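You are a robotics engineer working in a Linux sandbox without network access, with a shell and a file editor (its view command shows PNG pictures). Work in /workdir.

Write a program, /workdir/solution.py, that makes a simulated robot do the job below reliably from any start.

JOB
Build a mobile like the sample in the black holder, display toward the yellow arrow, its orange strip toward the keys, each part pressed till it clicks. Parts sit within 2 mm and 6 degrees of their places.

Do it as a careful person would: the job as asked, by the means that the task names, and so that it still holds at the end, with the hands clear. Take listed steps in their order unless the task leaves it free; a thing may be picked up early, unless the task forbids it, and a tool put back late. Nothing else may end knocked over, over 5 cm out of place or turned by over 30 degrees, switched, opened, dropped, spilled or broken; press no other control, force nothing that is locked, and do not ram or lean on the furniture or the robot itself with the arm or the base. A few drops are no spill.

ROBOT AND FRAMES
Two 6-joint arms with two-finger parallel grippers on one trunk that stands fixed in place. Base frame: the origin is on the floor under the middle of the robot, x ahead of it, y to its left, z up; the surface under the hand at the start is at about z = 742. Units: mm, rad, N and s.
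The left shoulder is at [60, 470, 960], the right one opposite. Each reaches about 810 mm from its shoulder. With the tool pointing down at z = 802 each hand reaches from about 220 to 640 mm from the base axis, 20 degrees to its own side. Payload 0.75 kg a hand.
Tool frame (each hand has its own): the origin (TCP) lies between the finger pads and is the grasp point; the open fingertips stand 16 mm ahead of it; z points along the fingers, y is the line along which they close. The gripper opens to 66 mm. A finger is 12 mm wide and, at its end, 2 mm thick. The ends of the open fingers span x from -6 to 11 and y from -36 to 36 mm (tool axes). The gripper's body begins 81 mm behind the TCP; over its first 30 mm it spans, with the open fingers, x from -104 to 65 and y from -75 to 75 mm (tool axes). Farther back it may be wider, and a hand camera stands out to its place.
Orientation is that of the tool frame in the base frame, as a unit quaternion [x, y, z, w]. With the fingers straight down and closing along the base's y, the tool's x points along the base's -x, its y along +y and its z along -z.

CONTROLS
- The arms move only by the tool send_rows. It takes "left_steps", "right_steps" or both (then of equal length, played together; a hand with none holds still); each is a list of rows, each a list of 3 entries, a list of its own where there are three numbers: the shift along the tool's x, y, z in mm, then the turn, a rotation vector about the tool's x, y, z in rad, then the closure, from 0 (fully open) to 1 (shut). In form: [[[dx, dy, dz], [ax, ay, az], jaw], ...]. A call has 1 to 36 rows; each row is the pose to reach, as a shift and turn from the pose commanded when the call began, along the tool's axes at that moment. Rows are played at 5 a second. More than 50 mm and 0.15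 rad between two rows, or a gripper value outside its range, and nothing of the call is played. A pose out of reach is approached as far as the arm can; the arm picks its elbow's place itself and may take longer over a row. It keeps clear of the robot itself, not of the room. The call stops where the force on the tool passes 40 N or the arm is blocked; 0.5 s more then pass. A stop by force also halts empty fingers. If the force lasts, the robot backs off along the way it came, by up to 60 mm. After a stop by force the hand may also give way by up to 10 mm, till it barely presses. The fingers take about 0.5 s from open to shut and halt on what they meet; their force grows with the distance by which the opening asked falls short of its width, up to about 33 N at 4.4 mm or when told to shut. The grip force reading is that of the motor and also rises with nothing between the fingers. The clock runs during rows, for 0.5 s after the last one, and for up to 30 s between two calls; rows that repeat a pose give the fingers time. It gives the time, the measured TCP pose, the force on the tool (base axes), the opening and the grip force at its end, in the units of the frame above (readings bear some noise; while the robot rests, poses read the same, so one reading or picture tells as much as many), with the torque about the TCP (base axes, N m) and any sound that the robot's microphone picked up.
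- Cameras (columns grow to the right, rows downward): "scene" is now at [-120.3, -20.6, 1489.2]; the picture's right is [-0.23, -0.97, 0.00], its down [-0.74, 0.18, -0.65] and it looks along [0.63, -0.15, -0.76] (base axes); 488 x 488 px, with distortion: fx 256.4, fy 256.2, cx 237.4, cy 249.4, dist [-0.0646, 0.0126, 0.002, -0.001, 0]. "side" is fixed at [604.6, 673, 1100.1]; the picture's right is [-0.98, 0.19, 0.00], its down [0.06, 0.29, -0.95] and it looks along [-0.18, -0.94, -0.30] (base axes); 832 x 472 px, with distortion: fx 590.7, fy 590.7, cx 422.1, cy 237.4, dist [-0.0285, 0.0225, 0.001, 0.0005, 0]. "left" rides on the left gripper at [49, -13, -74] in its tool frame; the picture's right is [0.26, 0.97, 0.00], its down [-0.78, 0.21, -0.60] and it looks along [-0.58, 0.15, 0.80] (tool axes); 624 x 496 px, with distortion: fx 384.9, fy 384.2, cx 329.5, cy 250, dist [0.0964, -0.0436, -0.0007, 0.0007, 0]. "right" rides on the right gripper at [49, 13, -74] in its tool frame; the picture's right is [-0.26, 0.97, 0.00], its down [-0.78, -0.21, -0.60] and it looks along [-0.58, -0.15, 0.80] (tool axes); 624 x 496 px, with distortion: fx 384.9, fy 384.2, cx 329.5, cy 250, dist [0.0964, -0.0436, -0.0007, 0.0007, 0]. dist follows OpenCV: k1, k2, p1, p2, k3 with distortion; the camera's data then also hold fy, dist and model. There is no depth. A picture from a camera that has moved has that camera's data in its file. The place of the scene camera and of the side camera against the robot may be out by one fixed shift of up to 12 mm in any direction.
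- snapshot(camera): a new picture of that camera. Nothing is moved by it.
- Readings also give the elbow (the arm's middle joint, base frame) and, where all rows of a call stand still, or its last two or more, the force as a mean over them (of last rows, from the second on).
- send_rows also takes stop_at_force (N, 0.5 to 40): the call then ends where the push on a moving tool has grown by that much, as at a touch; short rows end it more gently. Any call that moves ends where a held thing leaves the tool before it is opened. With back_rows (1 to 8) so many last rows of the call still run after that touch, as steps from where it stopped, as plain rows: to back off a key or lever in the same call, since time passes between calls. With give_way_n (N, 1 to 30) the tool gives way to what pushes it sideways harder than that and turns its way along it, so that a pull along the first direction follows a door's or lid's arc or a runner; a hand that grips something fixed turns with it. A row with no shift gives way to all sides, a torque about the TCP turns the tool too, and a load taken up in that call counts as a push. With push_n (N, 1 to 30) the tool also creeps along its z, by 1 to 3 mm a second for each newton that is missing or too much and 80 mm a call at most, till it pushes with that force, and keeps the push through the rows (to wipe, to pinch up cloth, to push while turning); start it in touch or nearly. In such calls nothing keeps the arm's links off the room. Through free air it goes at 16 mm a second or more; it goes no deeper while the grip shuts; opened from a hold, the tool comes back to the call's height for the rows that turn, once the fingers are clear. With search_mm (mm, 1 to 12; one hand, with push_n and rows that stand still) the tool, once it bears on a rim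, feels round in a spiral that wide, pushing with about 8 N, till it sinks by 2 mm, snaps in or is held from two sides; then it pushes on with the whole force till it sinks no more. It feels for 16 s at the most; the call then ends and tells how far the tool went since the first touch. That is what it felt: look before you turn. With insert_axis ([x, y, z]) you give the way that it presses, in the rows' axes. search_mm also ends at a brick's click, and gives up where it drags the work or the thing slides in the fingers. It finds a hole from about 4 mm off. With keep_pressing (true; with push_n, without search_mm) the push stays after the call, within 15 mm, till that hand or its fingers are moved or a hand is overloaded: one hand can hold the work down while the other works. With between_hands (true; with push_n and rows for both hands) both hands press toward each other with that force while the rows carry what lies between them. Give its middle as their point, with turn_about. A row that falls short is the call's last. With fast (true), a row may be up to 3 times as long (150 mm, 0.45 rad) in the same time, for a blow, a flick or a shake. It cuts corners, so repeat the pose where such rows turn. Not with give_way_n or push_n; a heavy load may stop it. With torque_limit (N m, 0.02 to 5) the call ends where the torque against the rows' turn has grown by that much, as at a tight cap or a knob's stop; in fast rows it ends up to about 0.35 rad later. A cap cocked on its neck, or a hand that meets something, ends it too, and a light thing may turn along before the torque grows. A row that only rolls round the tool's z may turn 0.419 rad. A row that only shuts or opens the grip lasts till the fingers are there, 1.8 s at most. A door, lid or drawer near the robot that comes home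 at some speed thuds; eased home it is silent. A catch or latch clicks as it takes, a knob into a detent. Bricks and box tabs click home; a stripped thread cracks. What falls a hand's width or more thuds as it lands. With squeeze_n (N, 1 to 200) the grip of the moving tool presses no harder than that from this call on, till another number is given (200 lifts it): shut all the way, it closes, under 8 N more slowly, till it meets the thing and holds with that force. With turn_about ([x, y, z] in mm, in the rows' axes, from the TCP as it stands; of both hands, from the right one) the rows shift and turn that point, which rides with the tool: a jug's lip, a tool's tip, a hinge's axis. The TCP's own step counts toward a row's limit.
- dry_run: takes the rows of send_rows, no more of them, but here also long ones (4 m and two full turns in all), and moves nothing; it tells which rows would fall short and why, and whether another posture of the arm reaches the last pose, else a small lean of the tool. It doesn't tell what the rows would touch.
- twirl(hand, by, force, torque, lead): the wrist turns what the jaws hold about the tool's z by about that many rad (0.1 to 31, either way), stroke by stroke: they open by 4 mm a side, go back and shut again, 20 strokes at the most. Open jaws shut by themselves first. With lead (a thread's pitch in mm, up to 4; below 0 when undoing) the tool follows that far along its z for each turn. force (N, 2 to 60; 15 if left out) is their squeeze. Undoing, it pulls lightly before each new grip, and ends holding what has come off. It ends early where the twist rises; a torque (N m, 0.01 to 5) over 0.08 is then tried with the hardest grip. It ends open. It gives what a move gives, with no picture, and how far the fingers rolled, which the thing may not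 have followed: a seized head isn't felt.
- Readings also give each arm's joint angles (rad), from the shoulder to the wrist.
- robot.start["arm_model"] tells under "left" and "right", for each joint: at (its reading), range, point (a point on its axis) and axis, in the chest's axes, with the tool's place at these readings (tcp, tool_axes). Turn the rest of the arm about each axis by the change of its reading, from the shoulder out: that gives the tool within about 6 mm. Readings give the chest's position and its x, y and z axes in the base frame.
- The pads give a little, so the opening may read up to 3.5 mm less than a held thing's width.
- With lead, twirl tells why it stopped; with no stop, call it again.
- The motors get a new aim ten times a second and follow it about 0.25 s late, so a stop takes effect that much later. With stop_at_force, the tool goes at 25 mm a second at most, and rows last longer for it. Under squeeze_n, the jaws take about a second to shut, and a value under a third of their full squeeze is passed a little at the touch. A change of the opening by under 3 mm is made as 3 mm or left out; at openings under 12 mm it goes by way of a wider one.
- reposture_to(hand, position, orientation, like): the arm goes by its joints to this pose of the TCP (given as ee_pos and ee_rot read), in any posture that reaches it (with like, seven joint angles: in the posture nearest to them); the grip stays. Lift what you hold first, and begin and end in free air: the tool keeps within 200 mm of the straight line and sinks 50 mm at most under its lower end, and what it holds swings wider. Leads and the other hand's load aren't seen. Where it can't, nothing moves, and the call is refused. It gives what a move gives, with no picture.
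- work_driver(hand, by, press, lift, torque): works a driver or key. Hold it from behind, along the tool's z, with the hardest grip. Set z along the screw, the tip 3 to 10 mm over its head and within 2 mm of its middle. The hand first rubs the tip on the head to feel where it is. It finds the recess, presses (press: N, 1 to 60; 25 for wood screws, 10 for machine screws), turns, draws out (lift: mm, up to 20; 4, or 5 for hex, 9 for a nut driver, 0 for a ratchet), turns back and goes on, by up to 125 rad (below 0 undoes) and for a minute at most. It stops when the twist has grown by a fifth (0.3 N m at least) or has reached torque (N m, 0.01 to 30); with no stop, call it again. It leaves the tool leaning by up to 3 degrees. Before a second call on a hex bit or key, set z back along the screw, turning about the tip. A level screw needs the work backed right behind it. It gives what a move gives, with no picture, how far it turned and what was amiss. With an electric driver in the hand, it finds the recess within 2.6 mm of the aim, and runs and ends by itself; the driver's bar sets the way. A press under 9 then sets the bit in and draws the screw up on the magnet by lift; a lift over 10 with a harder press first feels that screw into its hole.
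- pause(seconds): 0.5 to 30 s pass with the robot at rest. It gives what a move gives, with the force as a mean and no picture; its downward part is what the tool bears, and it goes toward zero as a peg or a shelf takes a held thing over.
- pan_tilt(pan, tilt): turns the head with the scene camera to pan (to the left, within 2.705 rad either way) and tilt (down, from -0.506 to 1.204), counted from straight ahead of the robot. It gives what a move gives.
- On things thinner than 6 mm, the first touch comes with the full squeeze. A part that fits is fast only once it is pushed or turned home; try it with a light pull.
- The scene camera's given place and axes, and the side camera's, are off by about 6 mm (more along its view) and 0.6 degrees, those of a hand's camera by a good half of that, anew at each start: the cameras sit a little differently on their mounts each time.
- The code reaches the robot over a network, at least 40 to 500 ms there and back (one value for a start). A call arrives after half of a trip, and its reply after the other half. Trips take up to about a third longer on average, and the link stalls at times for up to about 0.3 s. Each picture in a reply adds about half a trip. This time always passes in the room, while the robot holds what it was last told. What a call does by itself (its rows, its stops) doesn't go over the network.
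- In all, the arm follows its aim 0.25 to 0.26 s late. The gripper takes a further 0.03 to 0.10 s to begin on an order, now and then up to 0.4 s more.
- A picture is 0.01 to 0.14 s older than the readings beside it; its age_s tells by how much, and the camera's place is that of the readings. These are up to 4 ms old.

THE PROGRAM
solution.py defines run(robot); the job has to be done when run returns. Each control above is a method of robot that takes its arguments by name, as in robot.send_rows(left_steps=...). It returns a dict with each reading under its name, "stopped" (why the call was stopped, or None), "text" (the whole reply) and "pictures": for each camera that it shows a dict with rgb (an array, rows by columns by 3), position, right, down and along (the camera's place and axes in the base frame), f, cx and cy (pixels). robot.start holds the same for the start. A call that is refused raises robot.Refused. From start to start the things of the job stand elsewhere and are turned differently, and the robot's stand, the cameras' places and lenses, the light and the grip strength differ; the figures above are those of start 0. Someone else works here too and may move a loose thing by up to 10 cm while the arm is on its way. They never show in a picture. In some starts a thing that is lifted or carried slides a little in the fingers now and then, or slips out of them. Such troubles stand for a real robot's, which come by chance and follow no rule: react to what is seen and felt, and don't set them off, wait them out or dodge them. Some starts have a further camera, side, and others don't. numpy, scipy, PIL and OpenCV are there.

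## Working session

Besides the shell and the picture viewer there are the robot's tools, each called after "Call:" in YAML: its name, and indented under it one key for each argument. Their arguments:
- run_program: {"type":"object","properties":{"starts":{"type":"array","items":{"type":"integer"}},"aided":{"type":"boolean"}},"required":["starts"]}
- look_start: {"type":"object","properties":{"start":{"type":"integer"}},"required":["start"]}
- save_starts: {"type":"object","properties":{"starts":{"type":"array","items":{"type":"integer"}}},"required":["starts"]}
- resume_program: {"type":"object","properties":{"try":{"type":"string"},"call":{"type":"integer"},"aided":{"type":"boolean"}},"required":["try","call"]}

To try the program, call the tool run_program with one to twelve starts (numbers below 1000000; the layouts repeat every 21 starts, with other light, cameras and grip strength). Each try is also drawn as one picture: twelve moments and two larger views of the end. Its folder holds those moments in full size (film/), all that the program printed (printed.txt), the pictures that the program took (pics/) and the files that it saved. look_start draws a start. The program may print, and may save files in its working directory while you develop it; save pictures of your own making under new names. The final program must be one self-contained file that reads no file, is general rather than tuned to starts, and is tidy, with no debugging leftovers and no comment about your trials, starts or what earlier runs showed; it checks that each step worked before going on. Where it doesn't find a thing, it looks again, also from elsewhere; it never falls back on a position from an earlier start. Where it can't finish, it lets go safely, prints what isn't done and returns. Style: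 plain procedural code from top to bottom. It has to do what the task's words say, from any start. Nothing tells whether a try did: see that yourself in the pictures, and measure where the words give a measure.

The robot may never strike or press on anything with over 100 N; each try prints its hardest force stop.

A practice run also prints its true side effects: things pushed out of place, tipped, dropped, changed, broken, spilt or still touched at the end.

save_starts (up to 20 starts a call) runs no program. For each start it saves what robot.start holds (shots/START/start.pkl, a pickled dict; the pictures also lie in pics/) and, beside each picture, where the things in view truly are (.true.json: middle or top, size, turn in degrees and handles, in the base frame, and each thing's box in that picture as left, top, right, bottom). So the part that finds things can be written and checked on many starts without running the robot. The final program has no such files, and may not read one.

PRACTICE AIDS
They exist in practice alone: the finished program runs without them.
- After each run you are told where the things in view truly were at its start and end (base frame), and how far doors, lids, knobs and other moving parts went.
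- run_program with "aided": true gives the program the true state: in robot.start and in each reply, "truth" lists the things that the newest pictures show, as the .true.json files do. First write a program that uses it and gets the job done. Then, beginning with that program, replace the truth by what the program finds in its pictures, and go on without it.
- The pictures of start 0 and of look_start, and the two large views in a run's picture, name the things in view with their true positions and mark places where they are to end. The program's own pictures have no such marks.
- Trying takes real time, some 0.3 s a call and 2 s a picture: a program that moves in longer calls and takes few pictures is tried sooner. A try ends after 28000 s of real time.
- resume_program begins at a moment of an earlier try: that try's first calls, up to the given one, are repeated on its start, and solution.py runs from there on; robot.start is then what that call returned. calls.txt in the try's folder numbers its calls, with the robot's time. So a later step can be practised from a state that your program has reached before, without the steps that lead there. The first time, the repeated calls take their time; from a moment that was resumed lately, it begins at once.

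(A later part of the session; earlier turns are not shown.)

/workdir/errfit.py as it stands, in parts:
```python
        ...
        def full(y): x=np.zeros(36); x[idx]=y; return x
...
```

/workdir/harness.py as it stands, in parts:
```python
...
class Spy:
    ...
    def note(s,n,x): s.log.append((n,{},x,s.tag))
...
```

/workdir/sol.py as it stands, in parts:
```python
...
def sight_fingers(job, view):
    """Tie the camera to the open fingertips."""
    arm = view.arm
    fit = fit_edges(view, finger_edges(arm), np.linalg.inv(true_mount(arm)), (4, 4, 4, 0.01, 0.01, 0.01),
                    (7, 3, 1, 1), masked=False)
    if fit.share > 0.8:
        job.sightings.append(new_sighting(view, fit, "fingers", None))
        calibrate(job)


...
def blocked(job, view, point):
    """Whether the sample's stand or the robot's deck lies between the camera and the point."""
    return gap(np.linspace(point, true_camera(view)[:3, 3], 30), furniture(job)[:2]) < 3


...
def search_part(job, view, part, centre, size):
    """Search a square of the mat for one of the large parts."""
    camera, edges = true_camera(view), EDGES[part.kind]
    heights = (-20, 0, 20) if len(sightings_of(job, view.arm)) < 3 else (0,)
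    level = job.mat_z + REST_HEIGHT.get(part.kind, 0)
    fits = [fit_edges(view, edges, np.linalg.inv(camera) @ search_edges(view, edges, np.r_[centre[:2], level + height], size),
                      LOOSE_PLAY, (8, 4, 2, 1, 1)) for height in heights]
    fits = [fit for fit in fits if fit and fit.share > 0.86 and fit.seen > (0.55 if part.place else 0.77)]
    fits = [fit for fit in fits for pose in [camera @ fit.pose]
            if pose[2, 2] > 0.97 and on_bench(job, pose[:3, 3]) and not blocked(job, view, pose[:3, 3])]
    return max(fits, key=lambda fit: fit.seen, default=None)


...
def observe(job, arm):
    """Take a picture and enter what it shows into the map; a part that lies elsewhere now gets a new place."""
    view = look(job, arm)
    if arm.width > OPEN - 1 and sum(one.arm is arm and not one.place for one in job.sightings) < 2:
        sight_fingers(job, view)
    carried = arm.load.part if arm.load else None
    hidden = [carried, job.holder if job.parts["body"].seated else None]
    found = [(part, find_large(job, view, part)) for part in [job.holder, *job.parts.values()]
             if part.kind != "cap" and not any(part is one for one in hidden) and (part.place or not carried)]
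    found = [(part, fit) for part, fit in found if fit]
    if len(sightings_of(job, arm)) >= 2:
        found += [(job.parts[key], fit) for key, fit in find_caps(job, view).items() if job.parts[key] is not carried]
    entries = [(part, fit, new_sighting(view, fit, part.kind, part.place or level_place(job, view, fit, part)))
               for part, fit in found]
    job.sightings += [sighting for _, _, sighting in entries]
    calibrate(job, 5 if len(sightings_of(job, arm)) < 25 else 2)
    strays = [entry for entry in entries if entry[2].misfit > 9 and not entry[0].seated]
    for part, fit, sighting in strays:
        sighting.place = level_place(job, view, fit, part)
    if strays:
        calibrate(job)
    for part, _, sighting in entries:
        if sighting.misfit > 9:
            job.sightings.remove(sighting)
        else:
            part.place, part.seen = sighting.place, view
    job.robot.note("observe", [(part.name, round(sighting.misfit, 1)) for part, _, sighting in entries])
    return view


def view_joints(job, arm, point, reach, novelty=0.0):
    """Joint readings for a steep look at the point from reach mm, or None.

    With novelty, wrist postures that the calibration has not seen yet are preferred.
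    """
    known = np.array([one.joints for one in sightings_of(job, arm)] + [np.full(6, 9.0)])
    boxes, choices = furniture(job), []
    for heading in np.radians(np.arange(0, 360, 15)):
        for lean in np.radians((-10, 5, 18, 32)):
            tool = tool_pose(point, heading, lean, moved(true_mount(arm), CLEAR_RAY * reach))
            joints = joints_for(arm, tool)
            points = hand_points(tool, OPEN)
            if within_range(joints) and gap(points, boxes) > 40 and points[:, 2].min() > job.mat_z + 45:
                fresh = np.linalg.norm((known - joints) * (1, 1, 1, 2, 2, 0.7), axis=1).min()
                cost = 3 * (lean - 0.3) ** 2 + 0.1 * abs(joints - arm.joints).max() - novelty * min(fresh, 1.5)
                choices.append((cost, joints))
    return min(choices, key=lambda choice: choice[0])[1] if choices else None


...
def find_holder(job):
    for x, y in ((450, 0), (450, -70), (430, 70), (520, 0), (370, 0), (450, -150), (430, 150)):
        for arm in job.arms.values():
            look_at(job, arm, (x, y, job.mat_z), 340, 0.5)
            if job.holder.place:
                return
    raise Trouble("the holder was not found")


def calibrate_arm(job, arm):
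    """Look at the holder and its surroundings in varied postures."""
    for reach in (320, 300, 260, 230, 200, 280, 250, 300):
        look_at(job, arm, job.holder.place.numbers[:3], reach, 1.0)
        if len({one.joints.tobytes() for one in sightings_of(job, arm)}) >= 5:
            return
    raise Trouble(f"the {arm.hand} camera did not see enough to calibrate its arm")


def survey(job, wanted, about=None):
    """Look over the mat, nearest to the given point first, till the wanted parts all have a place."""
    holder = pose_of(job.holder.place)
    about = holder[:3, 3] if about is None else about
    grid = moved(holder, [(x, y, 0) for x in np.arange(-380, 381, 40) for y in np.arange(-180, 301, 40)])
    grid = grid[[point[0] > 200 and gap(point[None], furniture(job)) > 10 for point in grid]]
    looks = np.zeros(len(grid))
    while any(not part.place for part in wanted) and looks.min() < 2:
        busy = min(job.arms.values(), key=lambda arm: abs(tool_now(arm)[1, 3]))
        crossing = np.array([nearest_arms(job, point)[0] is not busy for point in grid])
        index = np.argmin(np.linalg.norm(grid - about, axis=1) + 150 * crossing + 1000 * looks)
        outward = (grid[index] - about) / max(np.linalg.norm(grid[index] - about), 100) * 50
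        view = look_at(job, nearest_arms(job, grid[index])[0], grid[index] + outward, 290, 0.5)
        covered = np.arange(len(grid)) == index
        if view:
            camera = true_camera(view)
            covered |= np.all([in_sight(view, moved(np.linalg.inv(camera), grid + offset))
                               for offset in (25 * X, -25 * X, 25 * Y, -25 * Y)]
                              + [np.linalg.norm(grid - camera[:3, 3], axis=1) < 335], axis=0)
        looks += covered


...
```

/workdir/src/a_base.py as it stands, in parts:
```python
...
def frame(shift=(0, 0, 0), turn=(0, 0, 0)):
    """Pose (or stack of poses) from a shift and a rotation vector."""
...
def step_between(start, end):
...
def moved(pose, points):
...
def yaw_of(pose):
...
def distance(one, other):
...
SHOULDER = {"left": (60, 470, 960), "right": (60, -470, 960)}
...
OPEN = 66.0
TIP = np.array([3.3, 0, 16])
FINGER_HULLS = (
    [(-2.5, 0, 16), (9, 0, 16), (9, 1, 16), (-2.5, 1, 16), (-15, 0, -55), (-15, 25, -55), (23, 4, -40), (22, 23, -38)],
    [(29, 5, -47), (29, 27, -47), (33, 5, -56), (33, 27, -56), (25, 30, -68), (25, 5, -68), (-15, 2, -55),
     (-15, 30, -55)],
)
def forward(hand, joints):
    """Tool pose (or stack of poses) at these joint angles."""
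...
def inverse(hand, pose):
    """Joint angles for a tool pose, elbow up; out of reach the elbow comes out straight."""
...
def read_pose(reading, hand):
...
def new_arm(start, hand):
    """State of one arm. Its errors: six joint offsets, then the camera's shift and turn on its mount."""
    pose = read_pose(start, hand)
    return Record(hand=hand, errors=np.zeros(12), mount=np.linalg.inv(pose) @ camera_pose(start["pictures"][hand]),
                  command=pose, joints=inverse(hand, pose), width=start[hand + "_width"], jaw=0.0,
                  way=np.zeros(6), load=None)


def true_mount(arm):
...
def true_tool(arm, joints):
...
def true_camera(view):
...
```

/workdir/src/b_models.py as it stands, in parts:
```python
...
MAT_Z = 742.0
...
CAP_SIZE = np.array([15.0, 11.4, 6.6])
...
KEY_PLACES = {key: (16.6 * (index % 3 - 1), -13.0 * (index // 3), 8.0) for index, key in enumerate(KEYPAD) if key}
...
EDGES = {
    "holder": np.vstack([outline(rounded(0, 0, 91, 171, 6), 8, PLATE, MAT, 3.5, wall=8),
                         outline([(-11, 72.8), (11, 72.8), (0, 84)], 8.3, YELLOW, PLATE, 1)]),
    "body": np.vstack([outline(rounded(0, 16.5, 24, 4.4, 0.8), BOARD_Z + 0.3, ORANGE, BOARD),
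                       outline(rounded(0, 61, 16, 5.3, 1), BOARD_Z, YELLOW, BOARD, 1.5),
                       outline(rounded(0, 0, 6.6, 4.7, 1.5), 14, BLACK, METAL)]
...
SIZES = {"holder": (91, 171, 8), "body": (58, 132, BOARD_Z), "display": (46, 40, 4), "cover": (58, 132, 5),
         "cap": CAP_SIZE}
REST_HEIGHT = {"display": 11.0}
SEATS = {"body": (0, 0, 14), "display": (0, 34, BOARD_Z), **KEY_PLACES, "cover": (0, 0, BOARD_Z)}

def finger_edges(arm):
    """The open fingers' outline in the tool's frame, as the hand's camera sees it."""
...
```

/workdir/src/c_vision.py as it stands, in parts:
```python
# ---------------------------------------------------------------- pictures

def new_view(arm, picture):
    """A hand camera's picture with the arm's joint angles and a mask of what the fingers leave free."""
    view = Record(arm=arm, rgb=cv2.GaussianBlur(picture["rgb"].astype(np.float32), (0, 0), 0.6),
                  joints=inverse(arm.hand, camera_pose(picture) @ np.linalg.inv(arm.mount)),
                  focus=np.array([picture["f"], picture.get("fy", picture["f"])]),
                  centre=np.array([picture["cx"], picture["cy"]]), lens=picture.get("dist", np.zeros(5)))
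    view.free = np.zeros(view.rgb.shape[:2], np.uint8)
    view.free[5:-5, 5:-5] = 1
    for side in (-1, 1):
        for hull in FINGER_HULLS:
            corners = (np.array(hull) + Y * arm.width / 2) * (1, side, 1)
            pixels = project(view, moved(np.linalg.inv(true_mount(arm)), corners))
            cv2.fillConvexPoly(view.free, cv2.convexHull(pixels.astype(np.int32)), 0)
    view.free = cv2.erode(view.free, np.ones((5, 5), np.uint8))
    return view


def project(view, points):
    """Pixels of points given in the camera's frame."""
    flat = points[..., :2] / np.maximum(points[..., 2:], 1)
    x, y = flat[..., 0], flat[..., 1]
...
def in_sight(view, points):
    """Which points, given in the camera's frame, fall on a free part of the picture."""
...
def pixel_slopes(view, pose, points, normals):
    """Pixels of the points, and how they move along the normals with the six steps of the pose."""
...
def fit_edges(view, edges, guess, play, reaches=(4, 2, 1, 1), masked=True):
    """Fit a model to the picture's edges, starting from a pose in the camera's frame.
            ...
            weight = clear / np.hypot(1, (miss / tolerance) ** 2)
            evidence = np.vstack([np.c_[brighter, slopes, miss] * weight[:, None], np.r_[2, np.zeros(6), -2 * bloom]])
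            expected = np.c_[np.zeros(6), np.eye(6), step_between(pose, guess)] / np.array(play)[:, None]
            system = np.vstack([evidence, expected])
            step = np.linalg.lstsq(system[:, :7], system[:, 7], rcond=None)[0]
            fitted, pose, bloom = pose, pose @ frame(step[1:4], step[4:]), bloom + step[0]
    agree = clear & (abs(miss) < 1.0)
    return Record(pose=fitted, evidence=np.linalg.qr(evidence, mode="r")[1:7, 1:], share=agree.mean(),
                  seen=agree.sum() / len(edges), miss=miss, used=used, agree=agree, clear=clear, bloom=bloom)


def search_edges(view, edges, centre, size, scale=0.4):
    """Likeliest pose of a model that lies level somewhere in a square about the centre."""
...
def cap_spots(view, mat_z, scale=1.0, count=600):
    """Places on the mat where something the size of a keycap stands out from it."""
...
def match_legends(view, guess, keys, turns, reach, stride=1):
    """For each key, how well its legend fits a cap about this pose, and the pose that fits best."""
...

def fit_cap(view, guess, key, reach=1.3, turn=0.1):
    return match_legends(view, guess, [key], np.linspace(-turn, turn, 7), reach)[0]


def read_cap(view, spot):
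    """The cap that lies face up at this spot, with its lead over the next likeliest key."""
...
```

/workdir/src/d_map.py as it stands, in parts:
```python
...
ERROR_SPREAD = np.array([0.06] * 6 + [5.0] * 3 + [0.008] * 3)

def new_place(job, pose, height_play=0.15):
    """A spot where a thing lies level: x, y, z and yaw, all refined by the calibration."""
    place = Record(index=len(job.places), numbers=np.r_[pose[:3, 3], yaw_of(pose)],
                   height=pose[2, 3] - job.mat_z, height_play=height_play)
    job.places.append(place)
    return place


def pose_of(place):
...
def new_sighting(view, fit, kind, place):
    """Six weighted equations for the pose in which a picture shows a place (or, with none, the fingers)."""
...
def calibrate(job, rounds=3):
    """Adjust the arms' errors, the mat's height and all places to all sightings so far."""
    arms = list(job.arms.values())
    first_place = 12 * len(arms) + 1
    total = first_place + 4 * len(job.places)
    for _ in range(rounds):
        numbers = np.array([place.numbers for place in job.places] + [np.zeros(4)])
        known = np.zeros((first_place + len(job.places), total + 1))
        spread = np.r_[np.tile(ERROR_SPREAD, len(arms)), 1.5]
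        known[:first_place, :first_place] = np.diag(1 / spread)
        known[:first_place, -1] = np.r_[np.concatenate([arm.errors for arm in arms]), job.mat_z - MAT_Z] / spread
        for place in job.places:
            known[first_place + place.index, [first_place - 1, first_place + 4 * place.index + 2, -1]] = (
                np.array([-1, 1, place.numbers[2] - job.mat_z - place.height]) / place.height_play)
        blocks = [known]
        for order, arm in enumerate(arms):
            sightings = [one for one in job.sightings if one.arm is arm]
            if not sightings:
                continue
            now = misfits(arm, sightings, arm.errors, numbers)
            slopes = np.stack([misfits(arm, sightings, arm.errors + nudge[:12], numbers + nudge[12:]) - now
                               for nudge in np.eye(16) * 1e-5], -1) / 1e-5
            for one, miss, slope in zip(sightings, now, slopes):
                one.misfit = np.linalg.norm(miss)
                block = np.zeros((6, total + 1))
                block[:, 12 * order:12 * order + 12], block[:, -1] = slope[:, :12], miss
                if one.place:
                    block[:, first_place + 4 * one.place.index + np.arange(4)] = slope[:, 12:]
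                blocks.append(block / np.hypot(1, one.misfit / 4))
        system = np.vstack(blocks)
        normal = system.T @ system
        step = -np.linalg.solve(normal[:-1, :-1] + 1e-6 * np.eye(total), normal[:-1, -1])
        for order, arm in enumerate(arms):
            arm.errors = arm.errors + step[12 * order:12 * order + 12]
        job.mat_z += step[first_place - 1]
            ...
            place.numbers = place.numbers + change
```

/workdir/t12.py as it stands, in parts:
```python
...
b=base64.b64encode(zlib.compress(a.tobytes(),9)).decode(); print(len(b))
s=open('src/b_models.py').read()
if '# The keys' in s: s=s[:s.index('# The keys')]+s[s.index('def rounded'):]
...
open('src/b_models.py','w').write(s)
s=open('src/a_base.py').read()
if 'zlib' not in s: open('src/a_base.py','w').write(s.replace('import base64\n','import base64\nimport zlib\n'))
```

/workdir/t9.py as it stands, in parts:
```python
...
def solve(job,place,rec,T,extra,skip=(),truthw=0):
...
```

```bash
cd /workdir && cp -r src src_ctx3 && python - <<'E'
import re
def sub(f,a,b,n=1):
    s=open(f).read(); assert a in s,(f,a); open(f,'w').write(s.replace(a,b,n))
# ---- base
sub('src/a_base.py',"""jaw=0.0,
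                  way=np.zeros(6), load=None)""","jaw=0.0, load=None)")
# ---- models
sub('src/b_models.py','''"cap": CAP_SIZE}
REST_HEIGHT = {"display": 11.0}
''','''"cap": CAP_SIZE}
REST_HEIGHT = 11.0
''')
# ---- vision
sub('src/c_vision.py','''        for hull in FINGER_HULLS:
            corners = (np.array(hull) + Y * arm.width / 2) * (1, side, 1)
            pixels = project(view, moved(np.linalg.inv(true_mount(arm)), corners))
            cv2.fillConvexPoly(view.free, cv2.convexHull(pixels.astype(np.int32)), 0)
    view.free = cv2.erode(view.free, np.ones((5, 5), np.uint8))
    return view
''','''        for hull in FINGER_HULLS:
            mask_out(view, (np.array(hull) + Y * arm.width / 2) * (1, side, 1))
    view.free = cv2.erode(view.free, np.ones((5, 5), np.uint8))
    return view


def mask_out(view, corners):
    """Take what lies between these corners, given in the tool's frame, out of the picture's free part."""
    pixels = project(view, moved(np.linalg.inv(true_mount(view.arm)), corners))
    cv2.fillConvexPoly(view.free, cv2.convexHull(pixels.astype(np.int32)), 0)
''')
sub('src/c_vision.py','''                  seen=agree.sum() / len(edges), miss=miss, used=used, agree=agree, clear=clear, bloom=bloom)''','''                  used=used, agree=agree,  # dev
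                  seen=agree.sum() / len(edges))''')
sub('src/c_vision.py','''def fit_cap(view, guess, key, reach=1.3, turn=0.1):
    return match_legends(view, guess, [key], np.linspace(-turn, turn, 7), reach)[0]
''','''def fit_cap(view, guess, key):
    return match_legends(view, guess, [key], np.linspace(-0.1, 0.1, 7), 1.3)[0]


def seek_cap(view, guess, key):
    """The best match for this key within some millimetres and degrees of the guess."""
    return fit_cap(view, match_legends(view, guess, [key], np.linspace(-0.3, 0.3, 7), 4, 2)[0].pose, key)
''')
# ---- map
sub('src/d_map.py','''def new_place(job, pose, height_play=0.15):
    """A spot where a thing lies level: x, y, z and yaw, all refined by the calibration."""
    place = Record(index=len(job.places), numbers=np.r_[pose[:3, 3], yaw_of(pose)],
                   height=pose[2, 3] - job.mat_z, height_play=height_play)
    job.places.append(place)
    return place
''','''def new_place(job, pose, height, play=(100, 100, 0.15, 1)):
    """A spot where a thing lies level at this height above the mat.

    Its x, y, z and yaw are refined by the calibration, which expects them to be right within the play.
    """
    guess = np.r_[pose[:2, 3], height, yaw_of(pose)]
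    place = Record(index=len(job.places), numbers=guess + (0, 0, job.mat_z, 0), guess=guess, height=height,
                   play=np.array(play))
    job.places.append(place)
    return place
''')
sub('src/d_map.py','''        known = np.zeros((first_place + len(job.places), total + 1))
        spread = np.r_[np.tile(ERROR_SPREAD, len(arms)), 1.5]
        known[:first_place, :first_place] = np.diag(1 / spread)
        known[:first_place, -1] = np.r_[np.concatenate([arm.errors for arm in arms]), job.mat_z - MAT_Z] / spread
        for place in job.places:
            known[first_place + place.index, [first_place - 1, first_place + 4 * place.index + 2, -1]] = (
                np.array([-1, 1, place.numbers[2] - job.mat_z - place.height]) / place.height_play)
        blocks = [known]
''','''        off = np.concatenate([arm.errors for arm in arms] + [[job.mat_z - MAT_Z]]
                             + [place.numbers - place.guess - (0, 0, job.mat_z, 0) for place in job.places])
        expected = np.c_[np.eye(total), off]
        expected[first_place + 2::4, first_place - 1] = -1
        blocks = [expected / spread[:, None]]
''')
sub('src/d_map.py','''    for _ in range(rounds):
        numbers''','''    spread = np.concatenate([ERROR_SPREAD] * len(arms) + [[1.5]] + [place.play for place in job.places])
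    for _ in range(rounds):
        numbers''')
sub('src/d_map.py',"normal[:-1, :-1] + 1e-6 * np.eye(total)","normal[:-1, :-1]")
E
cat > src/e_motion.py <<'E'
# ---------------------------------------------------------------- room to move

JOINT_RANGE = np.array([(-2.5, 2.5), (-1.75, 0.9), (0.45, 2.6), (-1.5, 1.5), (0.3, 2.1), (-2.92, 2.92)])
GRIPPER_POINTS = np.array([(x, y, z) for x in np.linspace(-104, 65, 7) for y in np.linspace(-75, 75, 6)
                           for z in (-81, -111)]
                          + [(x, y, -62) for x in (40, 72) for y in (-35, 0, 35)]
                          + [(x, y, -200) for x in (-50, 50) for y in (-50, 50)])
FINGER_POINTS = np.array([(x, y, z) for z, low, high, thick in ((16, -2.5, 9.2, 2.5), (12, -3, 10, 4), (8, -4, 11, 6),
                                                                (0, -5, 13, 9), (-20, -9, 18, 16), (-50, -15, 33, 27))
                          for x in (low, (low + high) / 2, high) for y in (0, thick)])


def box(pose, low, high):
    return np.linalg.inv(pose @ frame(np.add(low, high) / 2)), np.subtract(high, low) / 2


def part_boxes(part):
    """The room a part takes, with the body's fixed key and the holder's brackets."""
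    pose, (width, length, height) = pose_of(part.place), SIZES[part.kind]
    boxes = [box(pose, (-width / 2, -length / 2, 0), (width / 2, length / 2, height))]
    if part.kind == "body":
        boxes += [box(pose, (-7.5, -5.7, 0), (7.5, 5.7, 14))]
    if part.kind == "holder":
        boxes += [box(pose, (x, y, 0), (x + 22, y + 25, 22)) for x in (-34.5, 12.5) for y in (-72, 47)]
    return boxes


def furniture(job):
    """Boxes for the robot's deck and, once the holder is known, for the sample's stand, the wall and the cartons."""
    boxes = [box(np.eye(4), (-400, -700, 775), (187, 700, 840))]
    if job.holder.place:
        holder = pose_of(job.holder.place)
        slope = holder @ frame((0, 150, 0), X * np.radians(52))
        boxes += [box(slope, (-50, 0, -90), (50, 180, 16)), box(holder, (-900, 345, 0), (900, 900, 900)),
                  box(holder, (415, 200, 0), (900, 345, 170))]
    return boxes


def obstacles(job, without=None):
    """Boxes for what lies on the mat."""
    boxes = [one for part in [job.holder, *job.parts.values()] if part.place and part is not without
             for one in part_boxes(part)]
    if job.rest and not (without and without.place is job.rest):
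        boxes += [box(pose_of(job.rest), (-40, -15, -REST_HEIGHT), (40, 15, 0))]
    return boxes


def gaps(points, boxes):
    """Each point's distance from the nearest box; below 0 inside one."""
    poses, halves = np.array([one[0] for one in boxes]), np.array([one[1] for one in boxes])
    beyond = abs(points @ poses[:, :3, :3].transpose(0, 2, 1) + poses[:, None, :3, 3]) - halves[:, None]
    return (np.linalg.norm(beyond.clip(0), axis=2) + beyond.max(2).clip(None, 0)).min(0)


def gap(points, boxes):
    return gaps(np.atleast_2d(points), boxes).min()


def hand_points(tool, width):
    fingers = FINGER_POINTS + Y * width / 2
    return moved(tool, np.vstack([GRIPPER_POINTS, fingers, fingers * (1, -1, 1)]))


def part_points(part, pose, levels=(0,)):
    """Points all over a part, at these shares of its height."""
    return moved(pose, np.array([(x, y, z) for x in (-0.5, 0, 0.5) for y in np.linspace(-0.5, 0.5, 7) for z in levels])
                 * SIZES[part.kind])


def tool_pose(point, heading, lean, held=TIP):
    """Tool pose that puts its point held at the given point, camera side toward the heading.

    With lean above 0 the fingers point toward the heading, and the camera looks more from above.
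    """
    return frame(point, Z * heading) @ frame(turn=Y * -lean) @ frame(turn=X * np.pi) @ frame(-np.asarray(held))


def joints_for(arm, tool):
    """The joint readings at which the tool truly has this pose."""
    return inverse(arm.hand, tool) - arm.errors[:6]


def within_range(joints):
    return ((joints > JOINT_RANGE[:, 0]) & (joints < JOINT_RANGE[:, 1])).all()


def tool_now(arm):
    return true_tool(arm, arm.joints)


def raised(pose, height):
    return frame(Z * height) @ pose


# ---------------------------------------------------------------- motion

FRICTION = np.array([3.5, 10, 10, 2.5, 1.5, 5.5]) / 1000
COMPLIANCE = np.array([4.0, 4.0, 3.8, 12, 9, 12]) * 1e-6
FINE_JOINTS = [1, 3, 4, 5]
HOVER = 35.0


class Trouble(Exception):
    """A step did not work out; the text says which."""


def sag(joints):
    """How far the joints come to rest below their command under the arm's weight."""
    upper, fore = np.cos(joints[1]), np.cos(joints[1] + joints[2])
    return np.array([0, 16 + 23 * upper - 11 * fore, 23 * fore - 12, 0, 0, 0]) / 1000


def strain(arm):
    """How far the shoulder's command lies below where it has got to."""
    return (inverse(arm.hand, arm.command) + sag(arm.joints) - arm.joints)[1]


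def take_reading(job, reply):
    job.clicks += reply["text"].count("snap")
    for arm in job.arms.values():
        arm.joints, arm.width = inverse(arm.hand, read_pose(reply, arm.hand)), reply[arm.hand + "_width"]


def anchor(job, arm):
    """Give the arm an absolute command, so that later rows count from a known pose."""
    arm.command = forward(arm.hand, arm.joints - sag(arm.joints))
    take_reading(job, job.robot.reposture_to(hand=arm.hand, position=arm.command[:3, 3].tolist(),
                                             orientation=Rotation.from_matrix(arm.command[:3, :3]).as_quat().tolist()))


def play(job, arm, waypoints, pace=40.0, rest=0):
    """Command the joints through these waypoints, at most pace mm a row, and hold the last for rest rows."""
    poses, joints = [], inverse(arm.hand, arm.command)
    for waypoint in waypoints:
        for count in range(1, 200):
            leg = forward(arm.hand, np.linspace(joints, waypoint, count + 1))
            shifts, turns = np.linalg.norm(step_between(leg[:-1], leg[1:]).reshape(-1, 2, 3), axis=2).max(0)
            if shifts < pace and turns < 0.14:
                break
        poses.extend(leg[1:])
        joints = waypoint
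    poses += poses[-1:] * rest
    for chunk in np.array_split(np.array(poses), (len(poses) + 19) // 20):
        rows = [[step[:3].tolist(), step[3:].tolist(), arm.jaw] for step in step_between(arm.command, chunk)]
        reply = job.robot.send_rows(**{arm.hand + "_steps": rows})
        take_reading(job, reply)
        arm.command = chunk[-1]
        job.robot.note("state", (arm.hand, tool_now(arm), arm.joints, inverse(arm.hand, arm.command), arm.load and arm.load.pose))  # dev
        if reply["stopped"]:
            anchor(job, arm)
            raise Trouble(f"the {arm.hand} arm was stopped: {reply['stopped']}")


def drive(job, arm, waypoints, **options):
    """Go through these joint readings, allowing for sag and friction; the slack is taken up first."""
    commands = []
    for before, joints in zip([arm.joints, *waypoints], waypoints):
        way = np.clip((joints - before) / 0.002, -1, 1)
        commands += [stop - sag(stop) + way * FRICTION for stop in ([joints] if commands else [before, joints])]
    play(job, arm, commands, **options)


def travel(job, arm, goal, **options):
    """Go to these joint readings, lifting the arm at the shoulder wherever it would pass too low."""
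    tall, low = furniture(job)[:2], obstacles(job) or furniture(job)

    def room(joints):
        tool = true_tool(arm, joints)
        points = hand_points(tool, OPEN)
        if arm.load:
            points = np.vstack([points, part_points(arm.load.part, tool @ arm.load.pose)])
        return min(points[:, 2].min() - job.mat_z - 8, gap(points, tall) - 8, gap(points, low))

    span = abs(goal - arm.joints) / (0.06, 0.06, 0.1, 0.13, 0.13, 0.13)
    path = np.linspace(arm.joints, goal, int(span.max()) + 2)
    wanted = np.interp(range(len(path)), [0, 0.9, len(path) - 1.9, len(path) - 1], [-99, 22, 22, -99])
    lifts = np.array([next((lift for lift in np.arange(0, 0.6, 0.015) if room(joints - lift * np.eye(6)[1]) > least), 0.6)
                      for joints, least in zip(path, wanted)])
    stops = np.arange(len(path))
    path[:, 1] -= (lifts - 0.05 * abs(stops - stops[:, None])).max(1)
    drive(job, arm, [*path, goal], **options)


def move_to(job, arm, tool, rest=1):
    """Go a short way, slowly and straight, to this true tool pose."""
    drive(job, arm, [joints_for(arm, tool)], pace=12, rest=rest)


def withdraw(job, arm):
    """Rise from the work; empty fingers open once they are clear of it."""
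    start = tool_now(arm)
    if not arm.load:
        move_to(job, arm, raised(start, 14), rest=0)
        arm.jaw = 0.0
    move_to(job, arm, raised(start, HOVER), rest=2)


def set_opening(job, arm, width):
    """Move the fingers, with the strain off the shoulder so that the hand stays where it is."""
    arm.jaw = float(np.clip(1 - width / OPEN, 0, 1))
    play(job, arm, [inverse(arm.hand, arm.command) - np.eye(6)[1] * (strain(arm) - 0.002)], rest=3)


def point_slopes(arm, point):
    """How a point of the tool (3 rows) and the tool's yaw (1 row) change with each joint."""
    tools = true_tool(arm, arm.joints + np.vstack([np.zeros(6), 1e-5 * np.eye(6)])) @ frame(point)
    turns = Rotation.from_matrix(tools[1:, :3, :3] @ tools[0, :3, :3].T).as_rotvec()
    return np.vstack([(tools[1:, :3, 3] - tools[0, :3, 3]).T, turns[:, 2]]) / 1e-5


def miss_of(arm, tool, point):
    """The shift and yaw that would bring a point of the tool to where this pose has it."""
    now = tool_now(arm)
    return np.r_[moved(tool, point) - moved(now, point), yaw_of(tool @ np.linalg.inv(now))]


def fine_step(arm, point, change):
    """Joint steps for a small shift and yaw. Waist and elbow stick too much for them and are left out."""
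    step = np.zeros(6)
    step[FINE_JOINTS] = np.linalg.solve(point_slopes(arm, point)[:, FINE_JOINTS], change)
    return step


def lower(job, arm, tool, point, tolerance):
    """Lower a point of the tool the last millimetres to where this pose has it, or till the hand bears on something.

    The shoulder never turns back, as it would jump. Gives what is still missing.
    """
    touch = max(strain(arm), FRICTION[1]) + 0.01
    for _ in range(10):
        miss = miss_of(arm, tool, point)
        low = miss[2] > -0.5
        if strain(arm) > touch or (low and np.hypot(*miss[:2]) < tolerance and abs(miss[3]) < 0.015):
            break
        miss[2] = 0 if low else max(miss[2], -5)
        step = fine_step(arm, point, miss * (0.8, 0.8, 0.7, 1))
        step[1] = min(0, 0.002 - strain(arm)) if low else max(step[1], 0)
        play(job, arm, [inverse(arm.hand, arm.command) + step], rest=1)
    return miss_of(arm, tool, point)


def push(job, arm, point, forces):
    """Bear down with a point of the tool that is in touch, through these forces (N), a row each."""
    torques = -point_slopes(arm, point)[2]
    slack = np.clip(torques / 100, -1, 1) * FRICTION * (1, 0.7, 0.3, 1, 1, 1)
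    play(job, arm, [arm.joints - sag(arm.joints) + slack + COMPLIANCE * torques * force for force in forces], rest=1)


def slide(job, arm, tool, point, tolerance):
    """Slide a point of the tool that bears on something to where this pose has it."""
    for _ in range(6):
        miss = miss_of(arm, tool, point) * (1, 1, 0, 1)
        if np.hypot(*miss[:2]) < tolerance and abs(miss[3]) < 0.012:
            break
        play(job, arm, [inverse(arm.hand, arm.command) + fine_step(arm, point, miss)], rest=1)


def park(job, arm):
    side = np.sign(SHOULDER[arm.hand][1])
    goal = joints_for(arm, tool_pose((330, 400 * side, 990), np.pi, 0))
    if abs(goal - arm.joints).max() > 0.1:
        travel(job, arm, goal)


def go_to(job, arm, joints):
    """Bring this arm to rest at these joint readings, with the other one out of its way."""
    for other in job.arms.values():
        if other is not arm:
            park(job, other)
    arm.jaw = arm.jaw if arm.load else 0.0
    travel(job, arm, joints, rest=2)


E
cat > src/f_survey.py <<'E'
# ---------------------------------------------------------------- finding the parts

LOOSE_PLAY = (10, 10, 20, 0.1, 0.1, 0.1)
CLOSE_PLAY = (2, 2, 1, 0.01, 0.01, 0.03)
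CLEAR_RAY = np.array([0, -0.27, 0.963])


def new_part(name):
    """A part's state: where it lies (None if unknown or held), and the last picture that showed it there."""
    return Record(name=name, kind="cap" if name in KEY_PLACES else name, place=None, seen=None, seated=False,
                  last_spot=None, presses=0)


def look(job, arm):
    return new_view(arm, job.robot.snapshot(camera=arm.hand)["pictures"][arm.hand])


def sightings_of(job, arm):
    return [one for one in job.sightings if one.arm is arm and one.place]


def sight_fingers(job, view):
    """Tie the camera to the open fingertips."""
    arm = view.arm
    fit = fit_edges(view, finger_edges(arm), np.linalg.inv(true_mount(arm)), (4, 4, 4, 0.01, 0.01, 0.01),
                    (7, 3, 1, 1), masked=False)
    if fit.share > 0.8:
        job.sightings.append(new_sighting(view, fit, "fingers", None))
        calibrate(job)


def sight_load(job, view):
    """Measure how the held part sits in the fingers, and take it out of the picture."""
    arm, load = view.arm, view.arm.load
    if load.part.kind == "cap":
        tool = true_tool(arm, view.joints)
        match = seek_cap(view, tool @ load.pose, load.part.name)
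        pose, load.sure = np.linalg.inv(tool) @ match.pose, match.score > 0.7
        job.robot.note("load", (load.part.name, match.score, step_between(load.pose, pose)))  # dev
    else:
        fit = fit_edges(view, EDGES[load.part.kind], np.linalg.inv(true_mount(arm)) @ load.pose,
                        (2, 2, 2, 0.05, 0.05, 0.05), (4, 3, 2, 1, 1))
        pose, load.sure = fit and true_mount(arm) @ fit.pose, fit and fit.share > 0.7
        job.robot.note("load", (load.part.name, fit and fit.share, fit and step_between(load.pose, pose)))  # dev
    if load.sure:
        load.pose = pose
    mask_out(view, part_points(load.part, load.pose, (-0.2, 1.2)))


def on_bench(job, point):
    """Whether a point lies where loose parts can be."""
    if not job.holder.place:
        return True
    x, y, _ = moved(np.linalg.inv(pose_of(job.holder.place)), point)
    return abs(x) < 430 and -230 < y < 345 and point[0] > 150


def blocked(job, view, point):
    """Whether the sample's stand or the robot's deck lies between the camera and the point."""
    return gap(np.linspace(point, true_camera(view)[:3, 3], 30), furniture(job)[:2]) < 3


def cap_in_sight(view, part, pose):
    pose = np.linalg.inv(true_camera(view)) @ pose
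    return np.linalg.norm(pose[:3, 3]) < 350 and in_sight(view, part_points(part, pose, (1,))).all()


def cap_evidence(view, pose, seat, match):
    """A matched cap as equations for the pose, in the camera's frame, of the thing that has it at this seat."""
    points = np.array([(x, y, CAP_SIZE[2]) for x in (-4, 4) for y in (-3, 3)] * 2)
    normals = np.repeat(np.eye(2), 4, axis=0)
    pixels, slopes = pixel_slopes(view, pose, points + seat, normals)
    target = project(view, moved(np.linalg.inv(true_camera(view)) @ match.pose, points))
    return np.c_[slopes, ((target - pixels) * normals).sum(1)]


def joint_fit(pose, evidence):
    return Record(pose=pose, evidence=np.linalg.qr(np.vstack(evidence), mode="r")[:6])


def find_phone(job, view):
    """A fit of the body in the holder, by its own marks and those of the parts seated on it, or None."""
    body, camera = pose_of(job.parts["body"].place), true_camera(view)
    edges = np.vstack([EDGES["body"]] + [EDGES["display"] + np.r_[SEATS["display"], np.zeros(7)]]
                      * job.parts["display"].seated)
    points = moved(body, edges[:, :3])
    rays = (camera[:3, 3] - points) / (camera[2, 3] - points[:, 2:])
    boxes = obstacles(job, job.holder)
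    edges = edges[np.all([gaps(points + rise * rays, boxes) > 0.7 for rise in (1, 3, 5, 7, 9)], axis=0)]
    pose, evidence = np.linalg.inv(camera) @ body, []
    fit = fit_edges(view, edges, pose, CLOSE_PLAY, (2, 1, 1)) if len(edges) else None
    job.robot.note("phone", fit and (fit.share, fit.used.sum()))  # dev
    if fit and fit.share > 0.8:
        pose, evidence = fit.pose, [fit.evidence]
    for key, seat in KEY_PLACES.items():
        guess = camera @ pose @ frame(seat)
        if job.parts[key].seated and cap_in_sight(view, job.parts[key], guess):
            match = fit_cap(view, guess, key)
            job.robot.note("seated", (key, match.score, step_between(guess, match.pose)))  # dev
            if match.score > 0.88:
                evidence.append(cap_evidence(view, pose, seat, match))
                job.parts[key].seen = view
    return joint_fit(pose, evidence) if evidence else None


def search_part(job, view, part, centre, size):
    """Search a square of the mat for one of the large parts."""
    camera, edges = true_camera(view), EDGES[part.kind]
    heights = (-20, 0, 20) if len(sightings_of(job, view.arm)) < 3 else (0,)
    guesses = [search_edges(view, edges, centre + Z * height, size) for height in heights]
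    fits = [fit_edges(view, edges, np.linalg.inv(camera) @ guess, LOOSE_PLAY, (8, 4, 2, 1, 1)) for guess in guesses]
    fits = [fit for fit in fits if fit and fit.share > 0.86 and fit.seen > (0.55 if part.place else 0.77)]
    fits = [fit for fit in fits for pose in [camera @ fit.pose]
            if pose[2, 2] > 0.97 and on_bench(job, pose[:3, 3]) and not blocked(job, view, pose[:3, 3])]
    return max(fits, key=lambda fit: fit.seen, default=None)


def find_large(job, view, part):
    """A fit of the holder or of the loose body, display or cover in this picture, or None."""
    camera = true_camera(view)
    if not part.place:
        ray = camera[:3, :3] @ CLEAR_RAY
        level = job.mat_z + REST_HEIGHT * (part.kind == "display")
        return search_part(job, view, part, camera[:3, 3] + ray * (level - camera[2, 3]) / ray[2], 500)
    guess, edges = np.linalg.inv(camera) @ pose_of(part.place), EDGES[part.kind]
    if in_sight(view, moved(guess, edges[:, :3])).mean() < 0.45:
        return None
    fit = fit_edges(view, edges, guess, CLOSE_PLAY, (3, 2, 1, 1))
    job.robot.note("large", (part.name, fit and fit.share))  # dev
    return fit if fit and fit.share > 0.85 else search_part(job, view, part, part.place.numbers[:3], 260)


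def find_caps(job, view, caps):
    """Fits of those of these keycaps that can be read in this picture, by key."""
    camera, matches = true_camera(view), {}
    for part in caps:
        if part.place and cap_in_sight(view, part, pose_of(part.place)):
            match = seek_cap(view, pose_of(part.place), part.name)
            job.robot.note("known", (part.name, match.score, step_between(pose_of(part.place), match.pose), distance(camera, match.pose)))  # dev
            if match.score > 0.85:
                matches[part.name] = match
    open_keys = [part.name for part in caps if part.name not in matches]
    taken = [one for part in (job.holder, job.parts["body"]) if part.place for one in part_boxes(part)]
    taken += [box(match.pose, (-7, -7, -5), (7, 7, 9)) for match in matches.values()]
    for spot in cap_spots(view, job.mat_z) if open_keys else []:
        if (np.linalg.norm(spot - camera[:3, 3]) < 350 and on_bench(job, spot) and not blocked(job, view, spot)
                and (not taken or gap(spot, taken) > 0)):
            match = read_cap(view, spot)
            if match.score > 0.87 and match.lead > 0.025 and match.key in open_keys:
                matches[match.key] = match
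    poses = {key: np.linalg.inv(camera) @ match.pose for key, match in matches.items()}
    return {key: joint_fit(pose, [cap_evidence(view, pose, 0, matches[key])]) for key, pose in poses.items()}


def place_seen(job, view, fit, part):
    """A new place for a part that this fit shows: on the mat, or for the display on its rest."""
    pose = true_camera(view) @ fit.pose
    on_rest = part.kind == "display" and (not job.rest or pose[2, 3] > job.mat_z + REST_HEIGHT / 2)
    return new_place(job, pose, REST_HEIGHT * on_rest)


def observe(job, arm):
    """Take a picture and enter what it shows into the map; a part that lies elsewhere now gets a new place."""
    view, body = look(job, arm), job.parts["body"]
    if arm.load:
        sight_load(job, view)
    elif arm.width > OPEN - 1 and sum(one.arm is arm and not one.place for one in job.sightings) < 2:
        sight_fingers(job, view)
    loose = [part for part in job.parts.values() if not part.seated and (part.place or not arm.load)]
    found = [(part, find_large(job, view, part)) for part in loose if part.kind != "cap"]
    if body.seated:
        found += [(body, find_phone(job, view))]
    elif not (body.place and body.place.height):
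        found += [(job.holder, find_large(job, view, job.holder))]
    if len(sightings_of(job, arm)) >= 2:
        caps = find_caps(job, view, [part for part in loose if part.kind == "cap"])
        found += [(job.parts[key], fit) for key, fit in caps.items()]
    entries = [(part, fit, new_sighting(view, fit, part.kind, part.place or place_seen(job, view, fit, part)))
               for part, fit in found if fit]
    job.sightings += [sighting for _, _, sighting in entries]
    calibrate(job, 5 if len(sightings_of(job, arm)) < 25 else 2)
    strays = [entry for entry in entries if entry[2].misfit > 9 and not entry[0].seated]
    for part, fit, sighting in strays:
        sighting.place = place_seen(job, view, fit, part)
    if strays:
        calibrate(job)
    for part, _, sighting in entries:
        if sighting.misfit > 9:
            job.sightings = [one for one in job.sightings if one is not sighting]
        else:
            part.place, part.seen = sighting.place, view
            job.rest = part.place if part.place.height == REST_HEIGHT else job.rest
    job.robot.note("observe", ([(part.name, round(sighting.misfit, 1)) for part, _, sighting in entries], [e[0].name for e in strays], arm.errors, job.mat_z, {p.name: p.place.numbers for p in job.parts.values() if p.place}))  # dev
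    return view


def view_joints(job, arm, point, reach, novelty=0.0):
    """Joint readings for a steep look at the point from reach mm, or None.

    With novelty, wrist postures that the calibration has not seen yet are preferred.
    """
    known = np.array([one.joints for one in sightings_of(job, arm)] + [np.full(6, 9.0)])
    boxes, choices = furniture(job), []
    for heading in np.radians(np.arange(0, 360, 15)):
        for lean in np.radians((-10, 5, 18, 32)):
            tool = tool_pose(point, heading, lean, moved(true_mount(arm), CLEAR_RAY * reach))
            joints = joints_for(arm, tool)
            points = hand_points(tool, OPEN)
            if within_range(joints) and gap(points, boxes) > 40 and points[:, 2].min() > job.mat_z + 45:
                fresh = np.linalg.norm((known - joints) * (1, 1, 1, 2, 2, 0.7), axis=1).min()
                cost = 3 * (lean - 0.3) ** 2 + 0.1 * abs(joints - arm.joints).max() - novelty * min(fresh, 1.5)
                choices.append((cost, joints))
    return min(choices, key=lambda choice: choice[0])[1] if choices else None


def look_at(job, arm, point, reach, novelty=0.0):
    joints = view_joints(job, arm, point, reach, novelty)
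    if joints is None:
        return None
    go_to(job, arm, joints)
    return observe(job, arm)


def nearest_arm(job, point):
    return min(job.arms.values(), key=lambda arm: np.linalg.norm(np.subtract(SHOULDER[arm.hand], point)))


def find_holder(job):
    for x, y in ((450, 0), (450, -70), (430, 70), (520, 0), (370, 0), (450, -150), (430, 150)):
        for arm in job.arms.values():
            look_at(job, arm, (x, y, job.mat_z), 340, 0.5)
            if job.holder.place:
                return
    raise Trouble("the holder was not found")


def calibrate_arm(job, arm):
    """Look at the holder and its surroundings in varied postures."""
    for reach in (320, 300, 260, 230, 200, 280, 250, 300):
        look_at(job, arm, job.holder.place.numbers[:3], reach, 1.0)
        if len({one.joints.tobytes() for one in sightings_of(job, arm)}) >= 5:
            return
    raise Trouble(f"the {arm.hand} camera did not see enough to calibrate its arm")


def survey(job, wanted, about):
    """Look over the mat, nearest to the given point first, till the wanted parts all have a place."""
    grid = moved(pose_of(job.holder.place),
                 [(x, y, 0) for x in np.arange(-380, 381, 40) for y in np.arange(-180, 301, 40)])
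    grid = grid[(grid[:, 0] > 200) & (gaps(grid, furniture(job)) > 10)]
    looks = np.zeros(len(grid))
    while any(not part.place for part in wanted) and looks.min() < 2:
        busy = min(job.arms.values(), key=lambda arm: abs(tool_now(arm)[1, 3]))
        crossing = np.array([nearest_arm(job, point) is not busy for point in grid])
        index = np.argmin(np.linalg.norm(grid - about, axis=1) + 150 * crossing + 1000 * looks)
        outward = (grid[index] - about) / max(np.linalg.norm(grid[index] - about), 100) * 50
        view = look_at(job, nearest_arm(job, grid[index]), grid[index] + outward, 290, 0.5)
        covered = np.arange(len(grid)) == index
        if view:
            camera = true_camera(view)
            covered |= np.all([in_sight(view, moved(np.linalg.inv(camera), grid + offset))
                               for offset in (25 * X, -25 * X, 25 * Y, -25 * Y)]
                              + [np.linalg.norm(grid - camera[:3, 3], axis=1) < 335], axis=0)
        looks += covered


E
```

```text
(no output)
```

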